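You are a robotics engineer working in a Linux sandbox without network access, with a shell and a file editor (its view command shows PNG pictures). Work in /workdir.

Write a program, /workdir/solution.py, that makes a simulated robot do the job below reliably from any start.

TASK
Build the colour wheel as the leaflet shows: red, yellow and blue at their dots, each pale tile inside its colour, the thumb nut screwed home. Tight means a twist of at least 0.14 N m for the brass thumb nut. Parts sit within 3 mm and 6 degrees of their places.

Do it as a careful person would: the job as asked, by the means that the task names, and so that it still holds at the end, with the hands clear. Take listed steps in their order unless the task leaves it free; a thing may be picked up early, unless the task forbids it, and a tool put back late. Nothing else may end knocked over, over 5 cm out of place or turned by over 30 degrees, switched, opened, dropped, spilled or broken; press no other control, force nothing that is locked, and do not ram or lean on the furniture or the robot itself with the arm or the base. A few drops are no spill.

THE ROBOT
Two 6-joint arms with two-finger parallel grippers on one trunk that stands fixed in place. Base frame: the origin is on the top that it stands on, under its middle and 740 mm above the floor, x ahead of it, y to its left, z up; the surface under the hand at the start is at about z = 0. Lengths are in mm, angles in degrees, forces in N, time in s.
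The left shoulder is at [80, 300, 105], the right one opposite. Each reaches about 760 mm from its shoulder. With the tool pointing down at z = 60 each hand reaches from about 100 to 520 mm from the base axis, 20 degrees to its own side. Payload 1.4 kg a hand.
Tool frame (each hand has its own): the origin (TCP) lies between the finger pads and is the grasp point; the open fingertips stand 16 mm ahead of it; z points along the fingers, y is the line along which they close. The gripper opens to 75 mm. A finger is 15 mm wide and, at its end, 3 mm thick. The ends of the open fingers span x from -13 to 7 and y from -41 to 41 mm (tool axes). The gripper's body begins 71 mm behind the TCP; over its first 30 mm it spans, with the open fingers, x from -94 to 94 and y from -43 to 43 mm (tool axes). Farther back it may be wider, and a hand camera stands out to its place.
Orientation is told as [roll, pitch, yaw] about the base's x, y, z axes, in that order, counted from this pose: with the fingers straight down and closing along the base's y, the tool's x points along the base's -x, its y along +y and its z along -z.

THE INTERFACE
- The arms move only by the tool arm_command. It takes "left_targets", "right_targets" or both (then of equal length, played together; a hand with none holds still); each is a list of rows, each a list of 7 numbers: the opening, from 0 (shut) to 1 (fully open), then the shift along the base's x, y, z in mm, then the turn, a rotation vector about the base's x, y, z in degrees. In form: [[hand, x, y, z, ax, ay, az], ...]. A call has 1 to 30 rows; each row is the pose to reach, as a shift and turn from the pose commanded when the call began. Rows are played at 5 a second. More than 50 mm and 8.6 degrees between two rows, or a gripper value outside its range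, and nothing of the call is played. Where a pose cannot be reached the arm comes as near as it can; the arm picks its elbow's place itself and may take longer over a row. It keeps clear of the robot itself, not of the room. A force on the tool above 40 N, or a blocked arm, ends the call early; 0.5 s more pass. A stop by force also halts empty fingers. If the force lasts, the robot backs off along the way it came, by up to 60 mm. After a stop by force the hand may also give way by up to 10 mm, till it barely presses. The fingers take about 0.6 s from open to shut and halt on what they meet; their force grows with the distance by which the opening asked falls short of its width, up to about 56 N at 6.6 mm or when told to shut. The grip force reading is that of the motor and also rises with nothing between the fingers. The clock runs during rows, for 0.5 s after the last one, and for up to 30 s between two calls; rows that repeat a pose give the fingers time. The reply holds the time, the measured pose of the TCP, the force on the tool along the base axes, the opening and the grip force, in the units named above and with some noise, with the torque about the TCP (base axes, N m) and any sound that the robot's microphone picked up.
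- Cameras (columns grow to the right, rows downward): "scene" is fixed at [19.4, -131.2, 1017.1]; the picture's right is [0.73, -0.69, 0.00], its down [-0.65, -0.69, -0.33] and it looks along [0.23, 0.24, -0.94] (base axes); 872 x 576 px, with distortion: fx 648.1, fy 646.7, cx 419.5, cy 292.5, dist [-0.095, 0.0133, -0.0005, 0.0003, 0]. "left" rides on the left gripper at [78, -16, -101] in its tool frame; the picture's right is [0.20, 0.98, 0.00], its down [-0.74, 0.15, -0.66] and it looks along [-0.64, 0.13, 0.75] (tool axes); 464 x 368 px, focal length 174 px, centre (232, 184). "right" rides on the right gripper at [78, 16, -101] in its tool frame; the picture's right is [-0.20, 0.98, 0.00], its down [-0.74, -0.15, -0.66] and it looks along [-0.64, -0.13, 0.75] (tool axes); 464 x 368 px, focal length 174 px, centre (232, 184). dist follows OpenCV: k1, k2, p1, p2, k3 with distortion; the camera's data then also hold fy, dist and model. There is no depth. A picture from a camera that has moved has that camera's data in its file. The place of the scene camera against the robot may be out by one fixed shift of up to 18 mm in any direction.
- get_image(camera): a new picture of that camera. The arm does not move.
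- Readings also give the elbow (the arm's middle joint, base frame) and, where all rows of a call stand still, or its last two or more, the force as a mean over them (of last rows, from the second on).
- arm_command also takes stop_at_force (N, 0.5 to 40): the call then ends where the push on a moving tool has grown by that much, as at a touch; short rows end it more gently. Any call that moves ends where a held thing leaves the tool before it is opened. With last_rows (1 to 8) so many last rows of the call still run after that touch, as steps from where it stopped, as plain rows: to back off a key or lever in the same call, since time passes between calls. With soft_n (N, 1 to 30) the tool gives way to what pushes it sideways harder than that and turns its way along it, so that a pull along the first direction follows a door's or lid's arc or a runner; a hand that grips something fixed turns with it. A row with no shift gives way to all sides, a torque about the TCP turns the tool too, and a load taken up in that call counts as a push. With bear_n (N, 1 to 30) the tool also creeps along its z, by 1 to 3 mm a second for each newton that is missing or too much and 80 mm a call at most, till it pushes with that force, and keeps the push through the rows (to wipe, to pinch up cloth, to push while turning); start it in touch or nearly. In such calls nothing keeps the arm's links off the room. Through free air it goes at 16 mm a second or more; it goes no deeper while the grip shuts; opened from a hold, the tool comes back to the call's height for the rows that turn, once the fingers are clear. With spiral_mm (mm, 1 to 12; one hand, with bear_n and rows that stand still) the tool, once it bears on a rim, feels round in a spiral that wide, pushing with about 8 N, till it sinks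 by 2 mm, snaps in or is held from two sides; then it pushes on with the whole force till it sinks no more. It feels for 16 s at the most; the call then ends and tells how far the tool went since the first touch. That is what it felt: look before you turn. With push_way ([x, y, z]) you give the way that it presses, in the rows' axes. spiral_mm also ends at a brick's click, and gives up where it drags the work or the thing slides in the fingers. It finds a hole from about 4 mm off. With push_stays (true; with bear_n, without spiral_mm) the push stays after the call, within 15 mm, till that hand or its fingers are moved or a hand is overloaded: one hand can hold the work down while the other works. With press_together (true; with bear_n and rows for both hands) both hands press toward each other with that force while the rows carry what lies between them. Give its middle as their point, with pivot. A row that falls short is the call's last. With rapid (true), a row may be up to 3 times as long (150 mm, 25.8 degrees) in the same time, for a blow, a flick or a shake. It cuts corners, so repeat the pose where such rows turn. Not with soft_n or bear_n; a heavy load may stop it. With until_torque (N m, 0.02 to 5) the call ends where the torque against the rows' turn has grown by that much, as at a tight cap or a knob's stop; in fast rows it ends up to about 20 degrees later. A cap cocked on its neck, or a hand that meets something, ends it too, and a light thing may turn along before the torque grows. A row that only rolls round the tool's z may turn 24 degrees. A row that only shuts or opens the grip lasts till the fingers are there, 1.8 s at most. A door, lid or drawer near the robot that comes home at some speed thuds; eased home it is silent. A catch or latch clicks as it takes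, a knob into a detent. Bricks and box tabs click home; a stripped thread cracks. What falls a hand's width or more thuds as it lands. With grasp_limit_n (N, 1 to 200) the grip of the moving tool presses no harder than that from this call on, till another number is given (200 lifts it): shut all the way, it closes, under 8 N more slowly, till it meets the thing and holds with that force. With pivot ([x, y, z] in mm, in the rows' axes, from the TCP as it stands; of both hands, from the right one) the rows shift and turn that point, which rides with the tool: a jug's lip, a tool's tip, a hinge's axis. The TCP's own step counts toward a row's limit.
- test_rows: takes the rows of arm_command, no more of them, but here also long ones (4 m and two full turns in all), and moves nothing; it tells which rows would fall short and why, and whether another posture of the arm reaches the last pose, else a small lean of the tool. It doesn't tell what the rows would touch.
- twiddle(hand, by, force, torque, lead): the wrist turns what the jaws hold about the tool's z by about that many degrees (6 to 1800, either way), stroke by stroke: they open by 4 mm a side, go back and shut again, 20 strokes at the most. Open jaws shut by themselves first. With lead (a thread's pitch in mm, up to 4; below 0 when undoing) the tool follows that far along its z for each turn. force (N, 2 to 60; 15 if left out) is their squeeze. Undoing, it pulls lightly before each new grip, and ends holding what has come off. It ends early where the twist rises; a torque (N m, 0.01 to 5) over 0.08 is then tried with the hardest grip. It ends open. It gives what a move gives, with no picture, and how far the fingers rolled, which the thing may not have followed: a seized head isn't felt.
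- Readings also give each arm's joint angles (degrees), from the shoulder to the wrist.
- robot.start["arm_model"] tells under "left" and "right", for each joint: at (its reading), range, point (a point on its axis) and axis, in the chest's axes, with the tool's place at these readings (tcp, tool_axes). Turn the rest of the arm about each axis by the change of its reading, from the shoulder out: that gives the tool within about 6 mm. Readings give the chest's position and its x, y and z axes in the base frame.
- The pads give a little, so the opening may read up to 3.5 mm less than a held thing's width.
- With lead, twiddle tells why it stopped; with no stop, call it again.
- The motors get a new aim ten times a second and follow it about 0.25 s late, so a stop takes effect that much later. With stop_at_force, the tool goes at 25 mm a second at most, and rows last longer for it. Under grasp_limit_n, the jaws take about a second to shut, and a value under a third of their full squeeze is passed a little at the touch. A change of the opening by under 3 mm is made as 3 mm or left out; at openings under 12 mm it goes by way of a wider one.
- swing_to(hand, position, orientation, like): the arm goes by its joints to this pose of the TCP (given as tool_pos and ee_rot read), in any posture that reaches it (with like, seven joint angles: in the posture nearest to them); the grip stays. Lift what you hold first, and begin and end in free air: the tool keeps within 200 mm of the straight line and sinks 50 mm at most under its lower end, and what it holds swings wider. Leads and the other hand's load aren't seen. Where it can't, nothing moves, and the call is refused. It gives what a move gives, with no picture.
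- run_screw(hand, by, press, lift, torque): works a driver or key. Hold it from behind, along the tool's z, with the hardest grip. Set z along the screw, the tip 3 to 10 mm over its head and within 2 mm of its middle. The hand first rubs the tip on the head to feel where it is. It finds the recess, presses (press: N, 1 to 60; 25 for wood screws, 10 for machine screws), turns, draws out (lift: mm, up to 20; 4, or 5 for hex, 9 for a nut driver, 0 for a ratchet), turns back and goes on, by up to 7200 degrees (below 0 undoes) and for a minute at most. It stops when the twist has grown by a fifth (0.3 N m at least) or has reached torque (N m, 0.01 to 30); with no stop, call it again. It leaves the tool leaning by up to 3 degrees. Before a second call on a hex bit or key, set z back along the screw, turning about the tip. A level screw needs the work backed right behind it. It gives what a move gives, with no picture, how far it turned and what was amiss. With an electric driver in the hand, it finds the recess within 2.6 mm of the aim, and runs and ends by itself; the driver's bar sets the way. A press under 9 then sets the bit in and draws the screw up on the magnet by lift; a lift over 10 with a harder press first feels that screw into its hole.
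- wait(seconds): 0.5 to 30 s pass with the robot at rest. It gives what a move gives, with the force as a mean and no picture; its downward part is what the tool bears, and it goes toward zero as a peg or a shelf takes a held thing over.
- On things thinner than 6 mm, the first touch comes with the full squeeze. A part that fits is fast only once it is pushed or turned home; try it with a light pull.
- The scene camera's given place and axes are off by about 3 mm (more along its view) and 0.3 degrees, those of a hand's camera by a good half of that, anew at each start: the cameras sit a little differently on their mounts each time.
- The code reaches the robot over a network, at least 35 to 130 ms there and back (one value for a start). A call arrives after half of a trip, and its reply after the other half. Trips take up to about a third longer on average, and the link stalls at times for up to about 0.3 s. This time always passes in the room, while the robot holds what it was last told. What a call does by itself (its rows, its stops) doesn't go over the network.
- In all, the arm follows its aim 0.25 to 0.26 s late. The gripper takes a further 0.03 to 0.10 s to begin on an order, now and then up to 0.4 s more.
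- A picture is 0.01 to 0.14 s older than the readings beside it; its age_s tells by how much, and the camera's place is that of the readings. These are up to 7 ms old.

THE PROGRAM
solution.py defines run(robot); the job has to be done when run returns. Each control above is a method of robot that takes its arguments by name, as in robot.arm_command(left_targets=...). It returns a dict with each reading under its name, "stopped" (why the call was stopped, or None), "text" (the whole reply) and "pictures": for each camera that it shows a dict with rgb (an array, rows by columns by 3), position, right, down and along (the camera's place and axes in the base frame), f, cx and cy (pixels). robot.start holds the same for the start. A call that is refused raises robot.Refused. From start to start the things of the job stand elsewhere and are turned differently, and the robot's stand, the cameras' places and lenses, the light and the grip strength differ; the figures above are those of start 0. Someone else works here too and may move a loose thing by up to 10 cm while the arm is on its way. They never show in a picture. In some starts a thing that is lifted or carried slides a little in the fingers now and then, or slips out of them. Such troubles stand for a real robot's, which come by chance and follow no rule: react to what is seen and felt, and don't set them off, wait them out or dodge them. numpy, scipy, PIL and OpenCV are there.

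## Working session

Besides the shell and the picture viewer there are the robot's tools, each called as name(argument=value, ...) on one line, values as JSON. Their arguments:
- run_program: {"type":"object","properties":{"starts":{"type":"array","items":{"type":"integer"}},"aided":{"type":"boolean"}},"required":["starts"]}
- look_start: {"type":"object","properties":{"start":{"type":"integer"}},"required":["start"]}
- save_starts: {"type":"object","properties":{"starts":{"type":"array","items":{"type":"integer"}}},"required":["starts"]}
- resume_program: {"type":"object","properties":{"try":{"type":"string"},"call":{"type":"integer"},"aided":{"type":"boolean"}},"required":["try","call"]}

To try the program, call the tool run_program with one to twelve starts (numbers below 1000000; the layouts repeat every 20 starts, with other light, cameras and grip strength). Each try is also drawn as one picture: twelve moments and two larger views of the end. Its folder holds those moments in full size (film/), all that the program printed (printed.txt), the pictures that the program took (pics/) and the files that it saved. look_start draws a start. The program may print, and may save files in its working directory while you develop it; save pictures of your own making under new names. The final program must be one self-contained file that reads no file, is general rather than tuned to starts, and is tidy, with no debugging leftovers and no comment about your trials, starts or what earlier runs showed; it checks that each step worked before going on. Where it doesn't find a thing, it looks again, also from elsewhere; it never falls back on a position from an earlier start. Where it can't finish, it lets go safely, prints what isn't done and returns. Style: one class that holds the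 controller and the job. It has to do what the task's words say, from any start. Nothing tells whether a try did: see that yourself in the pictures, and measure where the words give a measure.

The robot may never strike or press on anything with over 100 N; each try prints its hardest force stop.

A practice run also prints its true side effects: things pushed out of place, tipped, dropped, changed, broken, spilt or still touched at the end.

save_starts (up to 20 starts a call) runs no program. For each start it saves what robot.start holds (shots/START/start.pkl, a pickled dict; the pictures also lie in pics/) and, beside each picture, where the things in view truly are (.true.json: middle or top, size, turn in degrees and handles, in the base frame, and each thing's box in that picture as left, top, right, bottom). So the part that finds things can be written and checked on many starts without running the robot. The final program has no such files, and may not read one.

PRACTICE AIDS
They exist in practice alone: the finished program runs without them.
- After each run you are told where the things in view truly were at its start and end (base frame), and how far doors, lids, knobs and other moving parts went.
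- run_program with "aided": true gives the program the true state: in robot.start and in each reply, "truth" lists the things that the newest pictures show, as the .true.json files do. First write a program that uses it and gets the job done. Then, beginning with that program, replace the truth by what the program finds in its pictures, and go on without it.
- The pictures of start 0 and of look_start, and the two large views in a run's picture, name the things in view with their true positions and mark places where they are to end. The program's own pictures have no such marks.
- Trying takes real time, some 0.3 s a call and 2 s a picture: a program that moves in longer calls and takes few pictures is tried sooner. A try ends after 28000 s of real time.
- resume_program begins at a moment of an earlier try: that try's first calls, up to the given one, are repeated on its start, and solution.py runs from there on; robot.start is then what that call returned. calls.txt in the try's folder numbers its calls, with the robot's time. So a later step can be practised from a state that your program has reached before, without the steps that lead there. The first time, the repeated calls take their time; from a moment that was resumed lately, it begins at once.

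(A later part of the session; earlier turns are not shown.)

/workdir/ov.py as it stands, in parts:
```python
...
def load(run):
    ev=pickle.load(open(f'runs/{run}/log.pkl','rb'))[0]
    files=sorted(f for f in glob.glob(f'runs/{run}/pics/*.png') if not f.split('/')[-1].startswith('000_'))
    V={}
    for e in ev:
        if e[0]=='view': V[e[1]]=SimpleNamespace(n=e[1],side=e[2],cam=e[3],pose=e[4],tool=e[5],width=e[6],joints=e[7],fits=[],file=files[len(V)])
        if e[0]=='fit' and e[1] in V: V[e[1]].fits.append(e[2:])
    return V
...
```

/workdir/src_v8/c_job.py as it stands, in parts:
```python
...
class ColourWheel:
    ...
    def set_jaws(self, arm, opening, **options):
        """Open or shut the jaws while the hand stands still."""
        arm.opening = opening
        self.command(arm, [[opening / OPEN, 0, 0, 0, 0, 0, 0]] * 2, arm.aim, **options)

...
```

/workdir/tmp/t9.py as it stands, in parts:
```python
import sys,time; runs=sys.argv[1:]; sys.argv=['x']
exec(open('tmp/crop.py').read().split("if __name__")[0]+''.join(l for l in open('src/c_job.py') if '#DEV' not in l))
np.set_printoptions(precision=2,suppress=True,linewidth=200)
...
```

View /workdir/tmp/a.png

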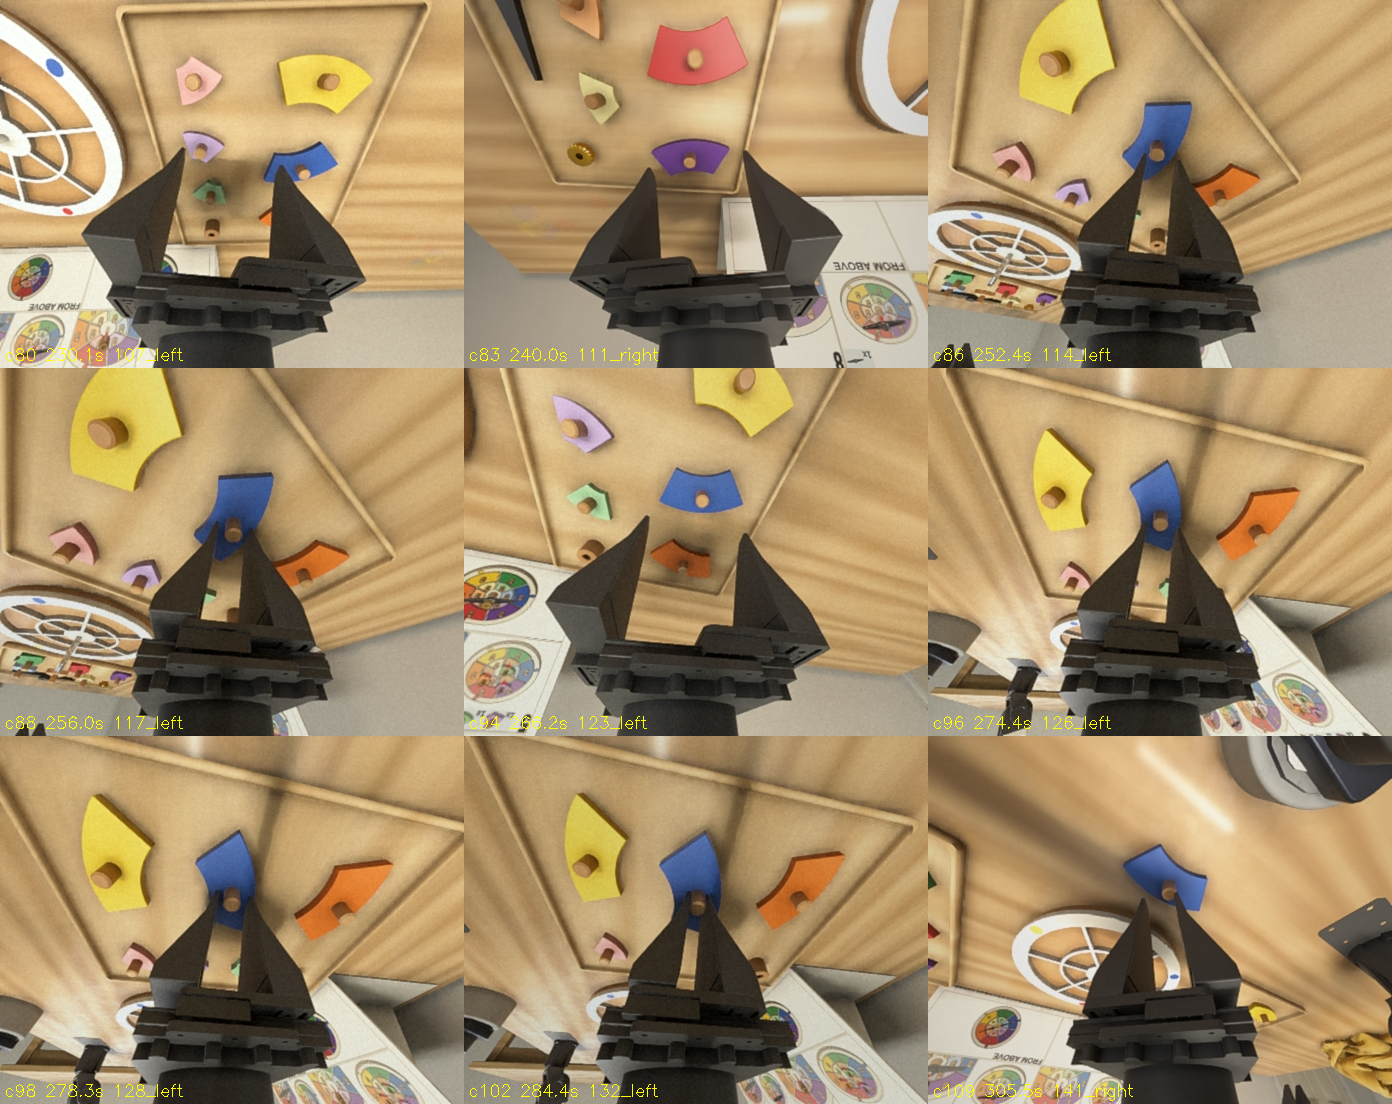

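```bash
cd /workdir && grep -n "set_jaws(arm, 0" tmp/final_0*.py src_v*/c_job.py | cut -c1-150; python3 - <<'EOF'
import pickle,glob,numpy as np
rows=[]
for f in glob.glob('runs/03[67]_*/log.pkl'):
    ev,st,hist=pickle.load(open(f,'rb'))
    calls=[e for e in ev if e[0]=='call']
    for a,b in zip(calls,calls[1:]):
        if b[4].get('grasp_limit_n')==200:
            s=b[3]; rows.append((a[5][s+'_force'][2], b[5][s+'_width'], *(b[5].get(s+'_mean force') or b[5][s+'_force']), b[5]['time_s']-a[5]['time_s'], *(np.array(b[5][s+'_tool_pos'])-a[5][s+'_tool_pos'])))
R=np.array(rows); T=R[R[:,1]<13.2]; print(len(T))
np.set_printoptions(precision=1,suppress=True)
for q in (0,5,50,95,100): print(q,np.percentile(T,q,axis=0))
EOF
```

```text
tmp/final_018.py:1081:        self.set_jaws(arm, 0, grasp_limit_n=200)
tmp/final_018.py:1277:            self.set_jaws(arm, 0, grasp_limit_n=45 if last else 15)
tmp/final_026.py:1079:        self.set_jaws(arm, 0, grasp_limit_n=200)
tmp/final_026.py:1275:            self.set_jaws(arm, 0, grasp_limit_n=45 if last else 15)
tmp/final_038.py:1182:        self.set_jaws(arm, 0, grasp_limit_n=200)
tmp/final_038.py:1396:            self.set_jaws(arm, 0, grasp_limit_n=45 if last else 15)
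src_v1/c_job.py:408:        self.set_jaws(arm, 0)
src_v2/c_job.py:447:        self.set_jaws(arm, 0)
src_v2/c_job.py:600:            self.set_jaws(arm, 0, grasp_limit_n=15)
src_v2/c_job.py:616:        self.set_jaws(arm, 0, grasp_limit_n=200)
src_v3/c_job.py:457:        self.set_jaws(arm, 0, grasp_limit_n=200)
src_v3/c_job.py:648:        self.set_jaws(arm, 0, grasp_limit_n=45)
src_v3/c_job.py:677:                self.set_jaws(arm, 0, grasp_limit_n=15)
src_v4/c_job.py:513:        self.set_jaws(arm, 0, grasp_limit_n=200)
src_v4/c_job.py:724:            self.set_jaws(arm, 0, grasp_limit_n=45 if last else 15)
src_v5/c_job.py:517:        self.set_jaws(arm, 0, grasp_limit_n=200)
src_v5/c_job.py:731:            self.set_jaws(arm, 0, grasp_limit_n=45 if last else 15)
src_v6/c_job.py:513:        self.set_jaws(arm, 0, grasp_limit_n=200)
src_v6/c_job.py:727:            self.set_jaws(arm, 0, grasp_limit_n=45 if last else 15)
src_v7/c_job.py:584:        self.set_jaws(arm, 0, grasp_limit_n=200)
src_v7/c_job.py:817:            self.set_jaws(arm, 0, grasp_limit_n=45 if last else 15)
src_v8/c_job.py:587:        self.set_jaws(arm, 0, grasp_limit_n=200)
src_v8/c_job.py:820:            self.set_jaws(arm, 0, grasp_limit_n=45 if last else 15)
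320
0 [-0.6  0.  -2.9 -2.2 -0.   1.  -2.9 -3.2 -0.7]
5 [ 2.7 11.3 -1.5 -1.   3.   1.1 -2.1 -0.8 -0.2]
50 [ 5.9 11.5 -0.3  0.1  6.1  1.2 -0.4  0.   0.1]
95 [11.  11.7  1.2  1.5 10.4  1.3  0.3  0.8  0.6]
100 [13.6 11.8  2.   4.8 13.1  1.6  1.3  2.3  1.3]
```

```bash
cd /workdir && python3 - <<'EOF'
s=open('src/c_job.py').read()
s=s.replace("        self.set_jaws(arm, 0, grasp_limit_n=200)\n","        for squeeze in (15, 200):               # gently till the fingers meet the part, then with all their force\n            self.set_jaws(arm, 0, grasp_limit_n=squeeze)\n")
open('src/c_job.py','w').write(s)
EOF
python3 build.py dev && grep -n "for squeeze" -A2 solution.py
```

```text
1639 lines
1205:        for squeeze in (15, 200):               # gently till the fingers meet the part, then with all their force
1206-            self.set_jaws(arm, 0, grasp_limit_n=squeeze)
1207-        self.held, self.taken = part, inverse(self.tool(arm)) @ lying
```

run_program(starts=[41010,510,40505,40000,40404,40808,41111,24014,612,613,615,617], aided=true)

```text
start 41010: the program ran to its end; ended at 1276 s after 534 calls; force stops 0; side effects: none; picture: runs/039_start41010/film.png
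truly, at the start (base frame, mm): colour wheel board middle [313.0, 4.0, 34.0], turned -86.0 degrees; large red tile middle [352.0, -242.0, 18.0], turned -87.0 degrees; large orange tile middle [454.0, 331.0, 18.0], turned -102.0 degrees; large yellow tile middle [273.0, 331.0, 18.0], turned 80.0 degrees; large green tile middle [254.0, -233.0, 18.0], turned -101.0 degrees; large blue tile middle [360.0, 327.0, 18.0], turned -76.0 degrees; large purple tile middle [452.0, -252.0, 18.0], turned 91.0 degrees; small pale red tile middle [266.0, 211.0, 18.0], turned -60.0 degrees; small pale orange tile middle [315.0, -334.0, 18.0], turned 0.0 degrees; small pale yellow tile middle [384.0, -338.0, 18.0], turned -175.0 degrees; small pale green tile middle [399.0, 214.0, 18.0], turned -110.0 degrees; small pale blue tile middle [245.0, -328.0, 18.0], turned -25.0 degrees; small pale purple tile middle [334.0, 210.0, 18.0], turned 70.0 degrees; wooden spacer middle [468.0, 210.0, 16.0], turned -90.0 degrees; black pointer middle [295.0, -390.0, 11.0], turned -95.0 degrees; brass thumb nut middle [443.0, -382.0, 11.0], turned 85.0 degrees
truly, at the end (base frame, mm): colour wheel board middle [313.0, 4.0, 34.0], turned -86.0 degrees; large red tile middle [387.0, 9.0, 25.0], turned -86.0 degrees; large orange tile middle [354.0, -57.0, 25.0], turned -146.0 degrees; large yellow tile middle [280.0, -62.0, 25.0], turned 154.0 degrees; large green tile middle [239.0, 0.0, 25.0], turned 93.0 degrees; large blue tile middle [272.0, 66.0, 25.0], turned 34.0 degrees; large purple tile middle [346.0, 71.0, 25.0], turned -26.0 degrees; small pale red tile middle [350.0, 7.0, 25.0], turned -86.0 degrees; small pale orange tile middle [333.0, -27.0, 25.0], turned -146.0 degrees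; small pale yellow tile middle [297.0, -28.0, 25.0], turned 154.0 degrees; small pale green tile middle [276.0, 2.0, 25.0], turned 94.0 degrees; small pale blue tile middle [293.0, 36.0, 25.0], turned 33.0 degrees; small pale purple tile middle [329.0, 38.0, 25.0], turned -27.0 degrees; wooden spacer middle [313.0, 5.0, 31.0], turned -146.0 degrees; black pointer middle [313.0, 4.0, 50.0], turned 34.0 degrees; brass thumb nut middle [313.0, 4.0, 65.0], turned 169.0 degrees
The thumb nut needs another try.
The colour wheel is built and its nut is tight.
time 1276.2 placed 15

start 510: the program ran to its end; ended at 1216 s after 512 calls; force stops 0; side effects: none; picture: runs/039_start510/film.png
truly, at the start (base frame, mm): colour wheel board middle [313.0, 4.0, 34.0], turned -86.0 degrees; large red tile middle [352.0, -242.0, 18.0], turned -87.0 degrees; large orange tile middle [454.0, 331.0, 18.0], turned -102.0 degrees; large yellow tile middle [273.0, 331.0, 18.0], turned 80.0 degrees; large green tile middle [254.0, -233.0, 18.0], turned -101.0 degrees; large blue tile middle [360.0, 327.0, 18.0], turned -76.0 degrees; large purple tile middle [452.0, -252.0, 18.0], turned 91.0 degrees; small pale red tile middle [266.0, 211.0, 18.0], turned -60.0 degrees; small pale orange tile middle [315.0, -334.0, 18.0], turned 0.0 degrees; small pale yellow tile middle [384.0, -338.0, 18.0], turned -175.0 degrees; small pale green tile middle [399.0, 214.0, 18.0], turned -110.0 degrees; small pale blue tile middle [245.0, -328.0, 18.0], turned -25.0 degrees; small pale purple tile middle [334.0, 210.0, 18.0], turned 70.0 degrees; wooden spacer middle [468.0, 210.0, 16.0], turned -90.0 degrees; black pointer middle [295.0, -390.0, 11.0], turned -95.0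 degrees; brass thumb nut middle [443.0, -382.0, 11.0], turned 85.0 degrees
truly, at the end (base frame, mm): colour wheel board middle [312.0, 4.0, 34.0], turned -87.0 degrees; large red tile middle [386.0, 8.0, 25.0], turned -87.0 degrees; large orange tile middle [353.0, -58.0, 25.0], turned -147.0 degrees; large yellow tile middle [279.0, -63.0, 25.0], turned 154.0 degrees; large green tile middle [238.0, -1.0, 25.0], turned 93.0 degrees; large blue tile middle [271.0, 66.0, 25.0], turned 33.0 degrees; large purple tile middle [346.0, 71.0, 25.0], turned -27.0 degrees; small pale red tile middle [349.0, 6.0, 25.0], turned -87.0 degrees; small pale orange tile middle [333.0, -27.0, 25.0], turned -147.0 degrees; small pale yellow tile middle [295.0, -29.0, 25.0], turned 153.0 degrees; small pale green tile middle [275.0, 1.0, 25.0], turned 93.0 degrees; small pale blue tile middle [291.0, 34.0, 25.0], turned 33.0 degrees; small pale purple tile middle [328.0, 37.0, 25.0], turned -27.0 degrees; wooden spacer middle [312.0, 4.0, 31.0], turned -147.0 degrees; black pointer middle [311.0, 4.0, 50.0], turned 34.0 degrees; brass thumb nut middle [312.0, 4.0, 65.0], turned -34.0 degrees
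The large orange tile needs another try.
The colour wheel is built and its nut is tight.
time 1215.9 placed 15

start 40505: the program ran to its end; ended at 1110 s after 530 calls; force stops 0; side effects: none; picture: runs/039_start40505/film.png
truly, at the start (base frame, mm): colour wheel board middle [270.0, 17.0, 34.0], turned -91.0 degrees; large red tile middle [313.0, -234.0, 18.0], turned 78.0 degrees; large orange tile middle [404.0, 331.0, 18.0], turned -102.0 degrees; large yellow tile middle [223.0, 331.0, 18.0], turned 80.0 degrees; large green tile middle [194.0, -222.0, 18.0], turned -98.0 degrees; large blue tile middle [310.0, 327.0, 18.0], turned -76.0 degrees; large purple tile middle [392.0, -231.0, 18.0], turned 94.0 degrees; small pale red tile middle [216.0, 211.0, 18.0], turned -60.0 degrees; small pale orange tile middle [259.0, -320.0, 18.0], turned 3.0 degrees; small pale yellow tile middle [329.0, -320.0, 18.0], turned -172.0 degrees; small pale green tile middle [349.0, 214.0, 18.0], turned -110.0 degrees; small pale blue tile middle [189.0, -318.0, 18.0], turned -22.0 degrees; small pale purple tile middle [284.0, 210.0, 18.0], turned 70.0 degrees; wooden spacer middle [418.0, 210.0, 16.0], turned -90.0 degrees; black pointer middle [242.0, -376.0, 11.0], turned -92.0 degrees; brass thumb nut middle [390.0, -361.0, 11.0], turned 88.0 degrees
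truly, at the end (base frame, mm): colour wheel board middle [270.0, 15.0, 34.0], turned -91.0 degrees; large red tile middle [344.0, 14.0, 25.0], turned -91.0 degrees; large orange tile middle [306.0, -49.0, 25.0], turned -151.0 degrees; large yellow tile middle [232.0, -49.0, 25.0], turned 149.0 degrees; large green tile middle [195.0, 16.0, 25.0], turned 89.0 degrees; large blue tile middle [234.0, 80.0, 25.0], turned 29.0 degrees; large purple tile middle [308.0, 79.0, 25.0], turned -30.0 degrees; small pale red tile middle [307.0, 16.0, 25.0], turned -91.0 degrees; small pale orange tile middle [289.0, -17.0, 25.0], turned -151.0 degrees; small pale yellow tile middle [251.0, -17.0, 25.0], turned 149.0 degrees; small pale green tile middle [234.0, 16.0, 25.0], turned 90.0 degrees; small pale blue tile middle [252.0, 47.0, 25.0], turned 29.0 degrees; small pale purple tile middle [289.0, 47.0, 25.0], turned -31.0 degrees; wooden spacer middle [270.0, 16.0, 31.0], turned -121.0 degrees; black pointer middle [270.0, 16.0, 50.0], turned 29.0 degrees; brass thumb nut middle [270.0, 15.0, 65.0], turned -33.0 degrees
The colour wheel is built and its nut is tight.
time 1109.6 placed 15

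start 40000: the program ran to its end; ended at 1506 s after 646 calls; force stops 0; side effects: none; picture: runs/039_start40000/film.png
truly, at the start (base frame, mm): colour wheel board middle [374.0, 117.0, 34.0], turned -89.0 degrees; large red tile middle [356.0, -140.0, 18.0], turned -86.0 degrees; large orange tile middle [454.0, 431.0, 18.0], turned -102.0 degrees; large yellow tile middle [273.0, 431.0, 18.0], turned 80.0 degrees; large green tile middle [258.0, -132.0, 18.0], turned -100.0 degrees; large blue tile middle [360.0, 427.0, 18.0], turned -76.0 degrees; large purple tile middle [456.0, -149.0, 18.0], turned 92.0 degrees; small pale red tile middle [266.0, 311.0, 18.0], turned -60.0 degrees; small pale orange tile middle [319.0, -233.0, 18.0], turned 1.0 degrees; small pale yellow tile middle [389.0, -236.0, 18.0], turned -174.0 degrees; small pale green tile middle [399.0, 314.0, 18.0], turned -110.0 degrees; small pale blue tile middle [249.0, -227.0, 18.0], turned -24.0 degrees; small pale purple tile middle [334.0, 310.0, 18.0], turned 70.0 degrees; wooden spacer middle [468.0, 310.0, 16.0], turned -90.0 degrees; black pointer middle [300.0, -288.0, 11.0], turned -94.0 degrees; brass thumb nut middle [448.0, -279.0, 11.0], turned 86.0 degrees
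truly, at the end (base frame, mm): colour wheel board middle [373.0, 118.0, 34.0], turned -89.0 degrees; large red tile middle [448.0, 119.0, 25.0], turned -90.0 degrees; large orange tile middle [411.0, 54.0, 25.0], turned -149.0 degrees; large yellow tile middle [337.0, 52.0, 25.0], turned 151.0 degrees; large green tile middle [299.0, 117.0, 25.0], turned 91.0 degrees; large blue tile middle [336.0, 182.0, 25.0], turned 31.0 degrees; large purple tile middle [410.0, 183.0, 25.0], turned -29.0 degrees; small pale red tile middle [411.0, 119.0, 25.0], turned -90.0 degrees; small pale orange tile middle [392.0, 86.0, 25.0], turned -149.0 degrees; small pale yellow tile middle [355.0, 86.0, 25.0], turned 150.0 degrees; small pale green tile middle [336.0, 117.0, 25.0], turned 91.0 degrees; small pale blue tile middle [354.0, 150.0, 25.0], turned 31.0 degrees; small pale purple tile middle [392.0, 150.0, 25.0], turned -30.0 degrees; wooden spacer middle [373.0, 118.0, 31.0], turned 30.0 degrees; black pointer middle [374.0, 117.0, 50.0], turned 31.0 degrees; brass thumb nut middle [373.0, 118.0, 65.0], turned 174.0 degrees
The colour wheel is built and its nut is tight.
time 1506.3 placed 15

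start 40404: the program ran to its end; ended at 1313 s after 579 calls; force stops 0; side effects: none; picture: runs/039_start40404/film.png
truly, at the start (base frame, mm): colour wheel board middle [349.0, 107.0, 34.0], turned -97.0 degrees; large red tile middle [350.0, -142.0, 18.0], turned -84.0 degrees; large orange tile middle [454.0, 431.0, 18.0], turned -102.0 degrees; large yellow tile middle [273.0, 431.0, 18.0], turned 80.0 degrees; large blue tile middle [360.0, 409.0, 18.0], turned 117.0 degrees; large purple tile middle [451.0, -147.0, 18.0], turned 94.0 degrees; small pale red tile middle [266.0, 311.0, 18.0], turned -60.0 degrees; small pale orange tile middle [317.0, -236.0, 18.0], turned 3.0 degrees; small pale yellow tile middle [387.0, -236.0, 18.0], turned -172.0 degrees; small pale green tile middle [399.0, 314.0, 18.0], turned -110.0 degrees; small pale blue tile middle [247.0, -233.0, 18.0], turned -22.0 degrees; small pale purple tile middle [334.0, 310.0, 18.0], turned 70.0 degrees; wooden spacer middle [468.0, 310.0, 16.0], turned -90.0 degrees; black pointer middle [300.0, -292.0, 11.0], turned -92.0 degrees; brass thumb nut middle [448.0, -277.0, 11.0], turned 88.0 degrees; tile tray middle [365.0, 380.0, 7.0], turned -90.0 degrees
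truly, at the end (base frame, mm): colour wheel board middle [349.0, 107.0, 34.0], turned -97.0 degrees; large red tile middle [423.0, 98.0, 25.0], turned -97.0 degrees; large orange tile middle [378.0, 39.0, 25.0], turned -157.0 degrees; large yellow tile middle [304.0, 47.0, 25.0], turned 143.0 degrees; large green tile middle [275.0, 116.0, 25.0], turned 83.0 degrees; large blue tile middle [320.0, 176.0, 25.0], turned 23.0 degrees; large purple tile middle [394.0, 167.0, 25.0], turned -37.0 degrees; small pale red tile middle [386.0, 103.0, 25.0], turned -97.0 degrees; small pale orange tile middle [364.0, 73.0, 25.0], turned -157.0 degrees; small pale yellow tile middle [327.0, 78.0, 25.0], turned 143.0 degrees; small pale green tile middle [313.0, 112.0, 25.0], turned 83.0 degrees; small pale blue tile middle [335.0, 141.0, 25.0], turned 23.0 degrees; small pale purple tile middle [372.0, 137.0, 25.0], turned -37.0 degrees; wooden spacer middle [349.0, 108.0, 31.0], turned -128.0 degrees; black pointer middle [350.0, 107.0, 50.0], turned -158.0 degrees; brass thumb nut middle [349.0, 107.0, 65.0], turned 169.0 degrees
The colour wheel is built and its nut is tight.
time 1313.3 placed 15

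start 40808: the program ran to its end; ended at 1266 s after 572 calls; force stops 0; side effects: none; picture: runs/039_start40808/film.png
truly, at the start (base frame, mm): colour wheel board middle [323.0, 88.0, 34.0], turned -90.0 degrees; large red tile middle [365.0, -120.0, 18.0], turned -82.0 degrees; large orange tile middle [444.0, 401.0, 18.0], turned -105.0 degrees; large yellow tile middle [264.0, 412.0, 18.0], turned 77.0 degrees; large green tile middle [267.0, -120.0, 18.0], turned -96.0 degrees; large blue tile middle [350.0, 403.0, 18.0], turned -79.0 degrees; large purple tile middle [465.0, -122.0, 18.0], turned 96.0 degrees; small pale red tile middle [251.0, 292.0, 18.0], turned -63.0 degrees; small pale orange tile middle [335.0, -215.0, 18.0], turned 5.0 degrees; small pale yellow tile middle [405.0, -213.0, 18.0], turned -170.0 degrees; small pale green tile middle [383.0, 288.0, 18.0], turned -113.0 degrees; small pale blue tile middle [265.0, -215.0, 18.0], turned -20.0 degrees; small pale purple tile middle [318.0, 287.0, 18.0], turned 67.0 degrees; wooden spacer middle [452.0, 280.0, 16.0], turned -93.0 degrees; black pointer middle [320.0, -272.0, 11.0], turned -90.0 degrees; brass thumb nut middle [467.0, -252.0, 11.0], turned 90.0 degrees
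truly, at the end (base frame, mm): colour wheel board middle [323.0, 88.0, 34.0], turned -90.0 degrees; large red tile middle [398.0, 88.0, 25.0], turned -91.0 degrees; large orange tile middle [360.0, 23.0, 25.0], turned -151.0 degrees; large yellow tile middle [286.0, 23.0, 25.0], turned 150.0 degrees; large green tile middle [249.0, 88.0, 25.0], turned 90.0 degrees; large blue tile middle [286.0, 153.0, 25.0], turned 30.0 degrees; large purple tile middle [361.0, 153.0, 25.0], turned -30.0 degrees; small pale red tile middle [360.0, 88.0, 25.0], turned -90.0 degrees; small pale orange tile middle [343.0, 56.0, 25.0], turned -150.0 degrees; small pale yellow tile middle [305.0, 56.0, 25.0], turned 149.0 degrees; small pale green tile middle [286.0, 89.0, 25.0], turned 90.0 degrees; small pale blue tile middle [305.0, 120.0, 25.0], turned 29.0 degrees; small pale purple tile middle [343.0, 120.0, 25.0], turned -31.0 degrees; wooden spacer middle [323.0, 88.0, 31.0], turned 57.0 degrees; black pointer middle [323.0, 88.0, 50.0], turned -150.0 degrees; brass thumb nut middle [323.0, 88.0, 65.0], turned -60.0 degrees
The colour wheel is built and its nut is tight.
time 1266.4 placed 15

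start 41111: the program ran to its end; ended at 1095 s after 475 calls; force stops 0; side effects: none; picture: runs/039_start41111/film.png
truly, at the start (base frame, mm): colour wheel board middle [351.0, -52.0, 34.0], turned -85.0 degrees; large red tile middle [347.0, -283.0, 18.0], turned -81.0 degrees; large orange tile middle [440.0, 274.0, 18.0], turned -101.0 degrees; large yellow tile middle [260.0, 270.0, 18.0], turned 81.0 degrees; large green tile middle [249.0, -283.0, 18.0], turned -95.0 degrees; large blue tile middle [346.0, 268.0, 18.0], turned -75.0 degrees; large purple tile middle [448.0, -282.0, 18.0], turned 97.0 degrees; small pale red tile middle [255.0, 150.0, 18.0], turned -59.0 degrees; small pale orange tile middle [319.0, -378.0, 18.0], turned 6.0 degrees; small pale yellow tile middle [389.0, -375.0, 18.0], turned -169.0 degrees; small pale green tile middle [388.0, 156.0, 18.0], turned -109.0 degrees; small pale blue tile middle [249.0, -379.0, 18.0], turned -19.0 degrees; small pale purple tile middle [323.0, 150.0, 18.0], turned 71.0 degrees; wooden spacer middle [457.0, 154.0, 16.0], turned -89.0 degrees; black pointer middle [305.0, -435.0, 11.0], turned -89.0 degrees; brass thumb nut middle [452.0, -413.0, 11.0], turned 91.0 degrees
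truly, at the end (base frame, mm): colour wheel board middle [352.0, -52.0, 34.0], turned -86.0 degrees; large red tile middle [426.0, -47.0, 25.0], turned -85.0 degrees; large orange tile middle [394.0, -114.0, 25.0], turned -145.0 degrees; large yellow tile middle [320.0, -119.0, 25.0], turned 154.0 degrees; large green tile middle [278.0, -59.0, 25.0], turned 95.0 degrees; large blue tile middle [310.0, 10.0, 25.0], turned 35.0 degrees; large purple tile middle [385.0, 15.0, 25.0], turned -26.0 degrees; small pale red tile middle [389.0, -50.0, 25.0], turned -86.0 degrees; small pale orange tile middle [373.0, -83.0, 25.0], turned -146.0 degrees; small pale yellow tile middle [337.0, -85.0, 25.0], turned 155.0 degrees; small pale green tile middle [315.0, -54.0, 25.0], turned 94.0 degrees; small pale blue tile middle [331.0, -22.0, 25.0], turned 35.0 degrees; small pale purple tile middle [368.0, -19.0, 25.0], turned -26.0 degrees; wooden spacer middle [352.0, -52.0, 31.0], turned 35.0 degrees; black pointer middle [352.0, -53.0, 50.0], turned -145.0 degrees; brass thumb nut middle [352.0, -52.0, 65.0], turned 154.0 degrees
The colour wheel is built and its nut is tight.
time 1095.1 placed 15

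start 24014: the program ran to its end; ended at 1111 s after 524 calls; force stops 0; side effects: none; picture: runs/039_start24014/film.png
truly, at the start (base frame, mm): colour wheel board middle [294.0, -2.0, 34.0], turned -83.0 degrees; large red tile middle [297.0, -224.0, 18.0], turned -83.0 degrees; large orange tile middle [404.0, 331.0, 18.0], turned -102.0 degrees; large yellow tile middle [223.0, 331.0, 18.0], turned 80.0 degrees; large green tile middle [199.0, -222.0, 18.0], turned -97.0 degrees; large blue tile middle [310.0, 327.0, 18.0], turned -76.0 degrees; large purple tile middle [398.0, -227.0, 18.0], turned 95.0 degrees; small pale red tile middle [216.0, 211.0, 18.0], turned -60.0 degrees; small pale orange tile middle [266.0, -318.0, 18.0], turned 4.0 degrees; small pale yellow tile middle [336.0, -317.0, 18.0], turned -171.0 degrees; small pale green tile middle [349.0, 214.0, 18.0], turned -110.0 degrees; small pale blue tile middle [196.0, -317.0, 18.0], turned -21.0 degrees; small pale purple tile middle [284.0, 210.0, 18.0], turned 70.0 degrees; wooden spacer middle [418.0, 210.0, 16.0], turned -90.0 degrees; black pointer middle [250.0, -375.0, 11.0], turned -91.0 degrees; brass thumb nut middle [397.0, -357.0, 11.0], turned 89.0 degrees
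truly, at the end (base frame, mm): colour wheel board middle [295.0, -3.0, 34.0], turned -83.0 degrees; large red tile middle [368.0, 6.0, 25.0], turned -83.0 degrees; large orange tile middle [339.0, -62.0, 25.0], turned -143.0 degrees; large yellow tile middle [265.0, -71.0, 25.0], turned 157.0 degrees; large green tile middle [220.0, -11.0, 25.0], turned 96.0 degrees; large blue tile middle [250.0, 58.0, 25.0], turned 37.0 degrees; large purple tile middle [324.0, 66.0, 25.0], turned -23.0 degrees; small pale red tile middle [331.0, 3.0, 25.0], turned -83.0 degrees; small pale orange tile middle [316.0, -33.0, 25.0], turned -144.0 degrees; small pale yellow tile middle [280.0, -36.0, 25.0], turned 157.0 degrees; small pale green tile middle [257.0, -7.0, 25.0], turned 96.0 degrees; small pale blue tile middle [273.0, 27.0, 25.0], turned 36.0 degrees; small pale purple tile middle [309.0, 32.0, 25.0], turned -23.0 degrees; wooden spacer middle [295.0, -2.0, 31.0], turned 66.0 degrees; black pointer middle [294.0, -3.0, 50.0], turned -144.0 degrees; brass thumb nut middle [295.0, -3.0, 65.0], turned 126.0 degrees
The colour wheel is built and its nut is tight.
time 1111.5 placed 15

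start 612: the program ran to its end; ended at 1338 s after 603 calls; force stops 0; side effects: none; picture: runs/039_start612/film.png
truly, at the start (base frame, mm): colour wheel board middle [362.0, 59.0, 34.0], turned -84.0 degrees; large red tile middle [375.0, -194.0, 18.0], turned -5.0 degrees; large orange tile middle [447.0, 378.0, 18.0], turned -102.0 degrees; large yellow tile middle [267.0, 379.0, 18.0], turned 80.0 degrees; large green tile middle [265.0, -160.0, 18.0], turned -96.0 degrees; large blue tile middle [357.0, 387.0, 18.0], turned -118.0 degrees; large purple tile middle [464.0, -163.0, 18.0], turned 96.0 degrees; small pale red tile middle [260.0, 259.0, 18.0], turned -60.0 degrees; small pale orange tile middle [333.0, -256.0, 18.0], turned 5.0 degrees; small pale yellow tile middle [403.0, -254.0, 18.0], turned -170.0 degrees; small pale green tile middle [393.0, 262.0, 18.0], turned -110.0 degrees; small pale blue tile middle [263.0, -255.0, 18.0], turned -20.0 degrees; small pale purple tile middle [328.0, 257.0, 18.0], turned 70.0 degrees; wooden spacer middle [462.0, 257.0, 16.0], turned -90.0 degrees; black pointer middle [318.0, -313.0, 11.0], turned -90.0 degrees; brass thumb nut middle [465.0, -293.0, 11.0], turned 90.0 degrees
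truly, at the end (base frame, mm): colour wheel board middle [364.0, 58.0, 34.0], turned -84.0 degrees; large red tile middle [437.0, 67.0, 25.0], turned -84.0 degrees; large orange tile middle [407.0, -1.0, 25.0], turned -144.0 degrees; large yellow tile middle [333.0, -10.0, 25.0], turned 156.0 degrees; large green tile middle [289.0, 50.0, 25.0], turned 97.0 degrees; large blue tile middle [320.0, 119.0, 25.0], turned 36.0 degrees; large purple tile middle [393.0, 127.0, 25.0], turned -24.0 degrees; small pale red tile middle [400.0, 63.0, 25.0], turned -84.0 degrees; small pale orange tile middle [386.0, 29.0, 25.0], turned -144.0 degrees; small pale yellow tile middle [349.0, 25.0, 25.0], turned 156.0 degrees; small pale green tile middle [327.0, 55.0, 25.0], turned 96.0 degrees; small pale blue tile middle [342.0, 88.0, 25.0], turned 36.0 degrees; small pale purple tile middle [378.0, 92.0, 25.0], turned -24.0 degrees; wooden spacer middle [363.0, 59.0, 31.0], turned -114.0 degrees; black pointer middle [363.0, 59.0, 50.0], turned 37.0 degrees; brass thumb nut middle [364.0, 58.0, 65.0], turned -173.0 degrees
The colour wheel is built and its nut is tight.
time 1338.2 placed 15

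start 613: the program ran to its end; ended at 1168 s after 506 calls; force stops 0; side effects: none; picture: runs/039_start613/film.png
truly, at the start (base frame, mm): colour wheel board middle [343.0, -2.0, 34.0], turned -92.0 degrees; large red tile middle [353.0, -244.0, 18.0], turned -83.0 degrees; large orange tile middle [435.0, 335.0, 18.0], turned -98.0 degrees; large yellow tile middle [255.0, 324.0, 18.0], turned 84.0 degrees; large green tile middle [255.0, -242.0, 18.0], turned -97.0 degrees; large blue tile middle [358.0, 327.0, 18.0], turned -76.0 degrees; large purple tile middle [454.0, -247.0, 18.0], turned 95.0 degrees; small pale red tile middle [256.0, 204.0, 18.0], turned -56.0 degrees; small pale orange tile middle [323.0, -338.0, 18.0], turned 4.0 degrees; small pale yellow tile middle [392.0, -337.0, 18.0], turned -171.0 degrees; small pale green tile middle [388.0, 216.0, 18.0], turned -106.0 degrees; small pale blue tile middle [252.0, -337.0, 18.0], turned -21.0 degrees; small pale purple tile middle [323.0, 207.0, 18.0], turned 74.0 degrees; wooden spacer middle [457.0, 216.0, 16.0], turned -86.0 degrees; black pointer middle [307.0, -395.0, 11.0], turned -91.0 degrees; brass thumb nut middle [454.0, -377.0, 11.0], turned 89.0 degrees
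truly, at the end (base frame, mm): colour wheel board middle [343.0, -1.0, 34.0], turned -92.0 degrees; large red tile middle [418.0, -5.0, 25.0], turned -92.0 degrees; large orange tile middle [378.0, -67.0, 25.0], turned -152.0 degrees; large yellow tile middle [304.0, -65.0, 25.0], turned 148.0 degrees; large green tile middle [269.0, 1.0, 25.0], turned 87.0 degrees; large blue tile middle [309.0, 64.0, 25.0], turned 28.0 degrees; large purple tile middle [383.0, 62.0, 25.0], turned -32.0 degrees; small pale red tile middle [381.0, -2.0, 25.0], turned -92.0 degrees; small pale orange tile middle [361.0, -34.0, 25.0], turned -152.0 degrees; small pale yellow tile middle [323.0, -33.0, 25.0], turned 148.0 degrees; small pale green tile middle [306.0, 1.0, 25.0], turned 88.0 degrees; small pale blue tile middle [327.0, 32.0, 25.0], turned 28.0 degrees; small pale purple tile middle [364.0, 30.0, 25.0], turned -32.0 degrees; wooden spacer middle [343.0, -1.0, 31.0], turned -147.0 degrees; black pointer middle [343.0, -1.0, 50.0], turned -152.0 degrees; brass thumb nut middle [343.0, -1.0, 65.0], turned -63.0 degrees
The pale orange tile needs another try.
The thumb nut needs another try.
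The thumb nut needs another try.
The colour wheel is built and its nut is tight.
time 1168.4 placed 15

start 615: the program ran to its end; ended at 1107 s after 492 calls; force stops 0; side effects: none; picture: runs/039_start615/film.png
truly, at the start (base frame, mm): colour wheel board middle [374.0, 45.0, 34.0], turned 179.0 degrees; large red tile middle [349.0, -184.0, 18.0], turned -79.0 degrees; large orange tile middle [425.0, 371.0, 18.0], turned -101.0 degrees; large yellow tile middle [245.0, 370.0, 18.0], turned 81.0 degrees; large green tile middle [251.0, -189.0, 18.0], turned -93.0 degrees; large blue tile middle [331.0, 367.0, 18.0], turned -75.0 degrees; large purple tile middle [449.0, -179.0, 18.0], turned 99.0 degrees; small pale red tile middle [239.0, 250.0, 18.0], turned -59.0 degrees; small pale orange tile middle [325.0, -280.0, 18.0], turned 8.0 degrees; small pale yellow tile middle [394.0, -274.0, 18.0], turned -167.0 degrees; small pale green tile middle [372.0, 254.0, 18.0], turned -109.0 degrees; small pale blue tile middle [254.0, -284.0, 18.0], turned -17.0 degrees; small pale purple tile middle [307.0, 249.0, 18.0], turned 71.0 degrees; wooden spacer middle [441.0, 251.0, 16.0], turned -89.0 degrees; black pointer middle [313.0, -338.0, 11.0], turned -87.0 degrees; brass thumb nut middle [459.0, -309.0, 11.0], turned 93.0 degrees
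truly, at the end (base frame, mm): colour wheel board middle [377.0, 46.0, 34.0], turned 180.0 degrees; large red tile middle [376.0, -28.0, 25.0], turned 180.0 degrees; large orange tile middle [312.0, 10.0, 25.0], turned 120.0 degrees; large yellow tile middle [312.0, 83.0, 25.0], turned 60.0 degrees; large green tile middle [377.0, 120.0, 25.0], turned 0.0 degrees; large blue tile middle [441.0, 83.0, 25.0], turned -60.0 degrees; large purple tile middle [441.0, 8.0, 25.0], turned -120.0 degrees; small pale red tile middle [376.0, 9.0, 25.0], turned 180.0 degrees; small pale orange tile middle [345.0, 27.0, 25.0], turned 120.0 degrees; small pale yellow tile middle [345.0, 65.0, 25.0], turned 61.0 degrees; small pale green tile middle [377.0, 83.0, 25.0], turned -1.0 degrees; small pale blue tile middle [409.0, 65.0, 25.0], turned -60.0 degrees; small pale purple tile middle [409.0, 27.0, 25.0], turned -120.0 degrees; wooden spacer middle [377.0, 47.0, 31.0], turned 60.0 degrees; black pointer middle [377.0, 46.0, 50.0], turned -60.0 degrees; brass thumb nut middle [377.0, 46.0, 65.0], turned -56.0 degrees
The large blue tile needs another try.
The colour wheel is built and its nut is tight.
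time 1106.5 placed 15

start 617: the program ran to its end; ended at 1092 s after 527 calls; force stops 0; side effects: none; picture: runs/039_start617/film.png
truly, at the start (base frame, mm): colour wheel board middle [250.0, 53.0, 34.0], turned -89.0 degrees; large red tile middle [293.0, -176.0, 18.0], turned -87.0 degrees; large orange tile middle [383.0, 366.0, 18.0], turned -101.0 degrees; large yellow tile middle [203.0, 364.0, 18.0], turned 81.0 degrees; large green tile middle [196.0, -166.0, 18.0], turned -101.0 degrees; large blue tile middle [289.0, 361.0, 18.0], turned -75.0 degrees; large purple tile middle [393.0, -186.0, 18.0], turned 91.0 degrees; small pale red tile middle [198.0, 243.0, 18.0], turned -59.0 degrees; small pale orange tile middle [255.0, -267.0, 18.0], turned 0.0 degrees; small pale yellow tile middle [325.0, -272.0, 18.0], turned -175.0 degrees; small pale green tile middle [330.0, 249.0, 18.0], turned -109.0 degrees; small pale blue tile middle [185.0, -261.0, 18.0], turned -25.0 degrees; small pale purple tile middle [265.0, 243.0, 18.0], turned 71.0 degrees; wooden spacer middle [399.0, 245.0, 16.0], turned -89.0 degrees; black pointer middle [235.0, -323.0, 11.0], turned -95.0 degrees; brass thumb nut middle [383.0, -316.0, 11.0], turned 85.0 degrees
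truly, at the end (base frame, mm): colour wheel board middle [250.0, 51.0, 34.0], turned -89.0 degrees; large red tile middle [325.0, 52.0, 25.0], turned -89.0 degrees; large orange tile middle [288.0, -12.0, 25.0], turned -149.0 degrees; large yellow tile middle [213.0, -14.0, 25.0], turned 151.0 degrees; large green tile middle [175.0, 50.0, 25.0], turned 90.0 degrees; large blue tile middle [212.0, 115.0, 25.0], turned 31.0 degrees; large purple tile middle [286.0, 116.0, 25.0], turned -29.0 degrees; small pale red tile middle [287.0, 53.0, 25.0], turned -89.0 degrees; small pale orange tile middle [269.0, 20.0, 25.0], turned -149.0 degrees; small pale yellow tile middle [232.0, 19.0, 25.0], turned 150.0 degrees; small pale green tile middle [213.0, 51.0, 25.0], turned 91.0 degrees; small pale blue tile middle [231.0, 83.0, 25.0], turned 31.0 degrees; small pale purple tile middle [268.0, 84.0, 25.0], turned -29.0 degrees; wooden spacer middle [249.0, 52.0, 31.0], turned -149.0 degrees; black pointer middle [250.0, 51.0, 50.0], turned 31.0 degrees; brass thumb nut middle [250.0, 51.0, 65.0], turned 176.0 degrees
The colour wheel is built and its nut is tight.
time 1091.6 placed 15
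```

```bash
cd /workdir && python3 - <<'EOF'
import pickle,glob,numpy as np
np.set_printoptions(precision=1,suppress=True,linewidth=150)
for pre in ('037','039'):
    rows=[]
    for f in glob.glob(f'runs/{pre}_*/log.pkl'):
        ev,st,hist=pickle.load(open(f,'rb'))
        calls=[e for e in ev if e[0]=='call']
        for a,b,c in zip(calls,calls[1:],calls[2:]):
            if b[4].get('grasp_limit_n')==200:
                s=b[3]; rows.append((a[5][s+'_width'],a[5][s+'_gripper_force'], b[5][s+'_width'], b[5][s+'_gripper_force'],c[5][s+'_width'], c[5][s+'_gripper_force']))
    R=np.array(rows)
    for lo,hi in ((10,13.2),(20,30)):
        T=R[(R[:,2]>lo)&(R[:,2]<hi)]; print(pre,len(T))
        for q in (0,5,50,95,100): print('  ',q,np.percentile(T,q,axis=0))
EOF
grep -n -B4 "MOVED\|NO APPROACH\|BLOCKED\|PUT BACK\|LOST\|NOT SEATED" runs/039_*/notes.txt | grep -v "ease miss\| board " | cut -c9-200 | head -70; grep -c SEARCH runs/039_*/notes.txt; grep SEARCH runs/039_*/notes.txt runs/037_*/notes.txt | grep -v "thumb nut" 
```

```text
037 161
   0 [23.4  0.  11.2 49.3 11.2 49.8]
   5 [23.5  0.  11.3 50.4 11.3 50.2]
   50 [24.4  0.1 11.5 53.9 11.5 53.9]
   95 [24.6  0.6 11.7 59.9 11.7 59.8]
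   100 [24.7  0.9 11.8 60.5 11.8 60.6]
037 128
   0 [34.2  0.  22.2 49.4  0.  40.5]
   5 [34.5  0.  22.4 50.  22.4 50.2]
   50 [37.4  0.1 26.3 53.8 26.3 54. ]
   95 [38.1  0.1 26.9 59.7 26.9 59.7]
   100 [38.2  0.3 27.1 60.5 27.1 60.5]
039 162
   0 [11.8  9.3 11.3 46.3 11.3 45.9]
   5 [11.9 10.4 11.4 48.  11.4 47.6]
   50 [12.2 13.9 11.5 51.5 11.5 51.5]
   95 [12.3 17.9 11.8 56.9 11.8 56.8]
   100 [12.3 21.  11.8 59.5 11.8 59.3]
039 44
   0 [22.7  9.8 22.4 47.1 22.4 47.3]
   5 [22.8 10.5 22.4 48.1 22.4 47.7]
   50 [25.2 13.7 24.9 51.2 24.9 51.3]
   95 [27.4 15.9 27.  55.9 26.9 56.3]
   100 [27.4 16.5 27.1 56.6 27.  56.9]
_start41010/notes.txt-369- 931.4 c389 p127 lineup [-0.57 0.32 -2.17 -0.05 -0.25 0.04]
_start41010/notes.txt-371- 940.7 c391 p127 SLIPPED thumb nut 12.00 [-1.82 0.11 10.18 0.30 1.40 0.06]
_start41010/notes.txt:372: 941.9 c392 p127 PUT BACK thumb nut

_start510/notes.txt-162- 461.9 c182 p66 seated large green tile 0.64 135 [-0.78 1.01 0.45 -0.08 -0.11 -0.94] 0.21 
_start510/notes.txt-163- 461.9 c182 p66 CHECKPOINT before large orange tile
_start510/notes.txt-164- 461.9 c182 p66 PLAN large orange tile left cost 0.59 yaw -90.00 lean 0.00 relay False [356.06 -64.11]
_start510/notes.txt-165- 480.1 c187 p67 refit 0.13 115 [12.04 -5.48 0.78] z 2.91 tilt 0.82 [34.71 0.33 0.74 0.00] 22.57
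_start510/notes.txt:166: 480.1 c187 p67 MOVED large orange tile

_start613/notes.txt-274- 596.8 c265 p90 seated pale green tile 0.67 111 [0.53 -0.51 -0.07 -0.08 -0.12 0.55] 0.23 
_start613/notes.txt-275- 596.8 c265 p90 CHECKPOINT before pale orange tile
_start613/notes.txt-276- 596.8 c265 p90 PLAN pale orange tile right cost 0.24 yaw 0.00 lean 0.00 relay False [362.60 -33.11]
_start613/notes.txt-277- 614.8 c270 p91 refit 0.59 118 [1.12 -0.98 0.00] z 2.18 tilt 0.56 [26.45 0.54 0.59 0.00] 0.52
_start613/notes.txt:278: 614.8 c270 p91 MOVED pale orange tile

_start613/notes.txt-373- 809.0 c356 p117 lineup [-1.09 0.24 -1.79 -0.22 -0.21 0.01]
_start613/notes.txt-375- 818.1 c358 p117 SLIPPED thumb nut 12.00 [-0.52 1.87 9.72 0.44 1.04 -0.34]
_start613/notes.txt:376: 819.5 c359 p117 PUT BACK thumb nut

_start613/notes.txt-380- 845.3 c367 p118 POINTER 0.59 140 [-0.42 -0.79 -0.13] -0.01
_start613/notes.txt-381- 845.3 c367 p118 PLAN thumb nut right cost 0.27 yaw 75.00 lean 0.00 relay False [345.56 0.25]
_start613/notes.txt-382- 850.0 c369 p119 refit 0.24 59 [-13.09 11.56 -0.24] z 0.43 tilt 0.05 [35.70 0.36 0.71 0.00] 22.21
_start613/notes.txt:383: 850.0 c369 p119 MOVED thumb nut

_start615/notes.txt-49- 117.1 c48 p20   saw thumb nut 0.68 [456.37 -310.92 3.65] -0.00 [41.04 0.75 0.64 0.00] 0.09 
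_start615/notes.txt-50- 117.1 c48 p20 CHECKPOINT before large blue tile
_start615/notes.txt-51- 117.1 c48 p20 PLAN large blue tile left cost 0.15 yaw 30.00 lean 0.00 relay False [443.42 80.16]
_start615/notes.txt-52- 127.3 c51 p21 refit 0.19 124 [5.80 -9.75 0.19] z 2.13 tilt 1.17 [34.48 0.39 0.72 0.00] 30.00
_start615/notes.txt:53: 127.3 c51 p21 MOVED large blue tile
runs/039_start24014/notes.txt:0
runs/039_start40000/notes.txt:2
runs/039_start40404/notes.txt:1
runs/039_start40505/notes.txt:0
runs/039_start40808/notes.txt:0
runs/039_start41010/notes.txt:1
runs/039_start41111/notes.txt:0
runs/039_start510/notes.txt:1
runs/039_start612/notes.txt:0
runs/039_start613/notes.txt:1
runs/039_start615/notes.txt:0
runs/039_start617/notes.txt:0
runs/039_start40000/notes.txt: 117.5 c47 p20 SEARCH large purple tile
runs/037_start520/notes.txt: 112.3 c47 p20 SEARCH pointer
```

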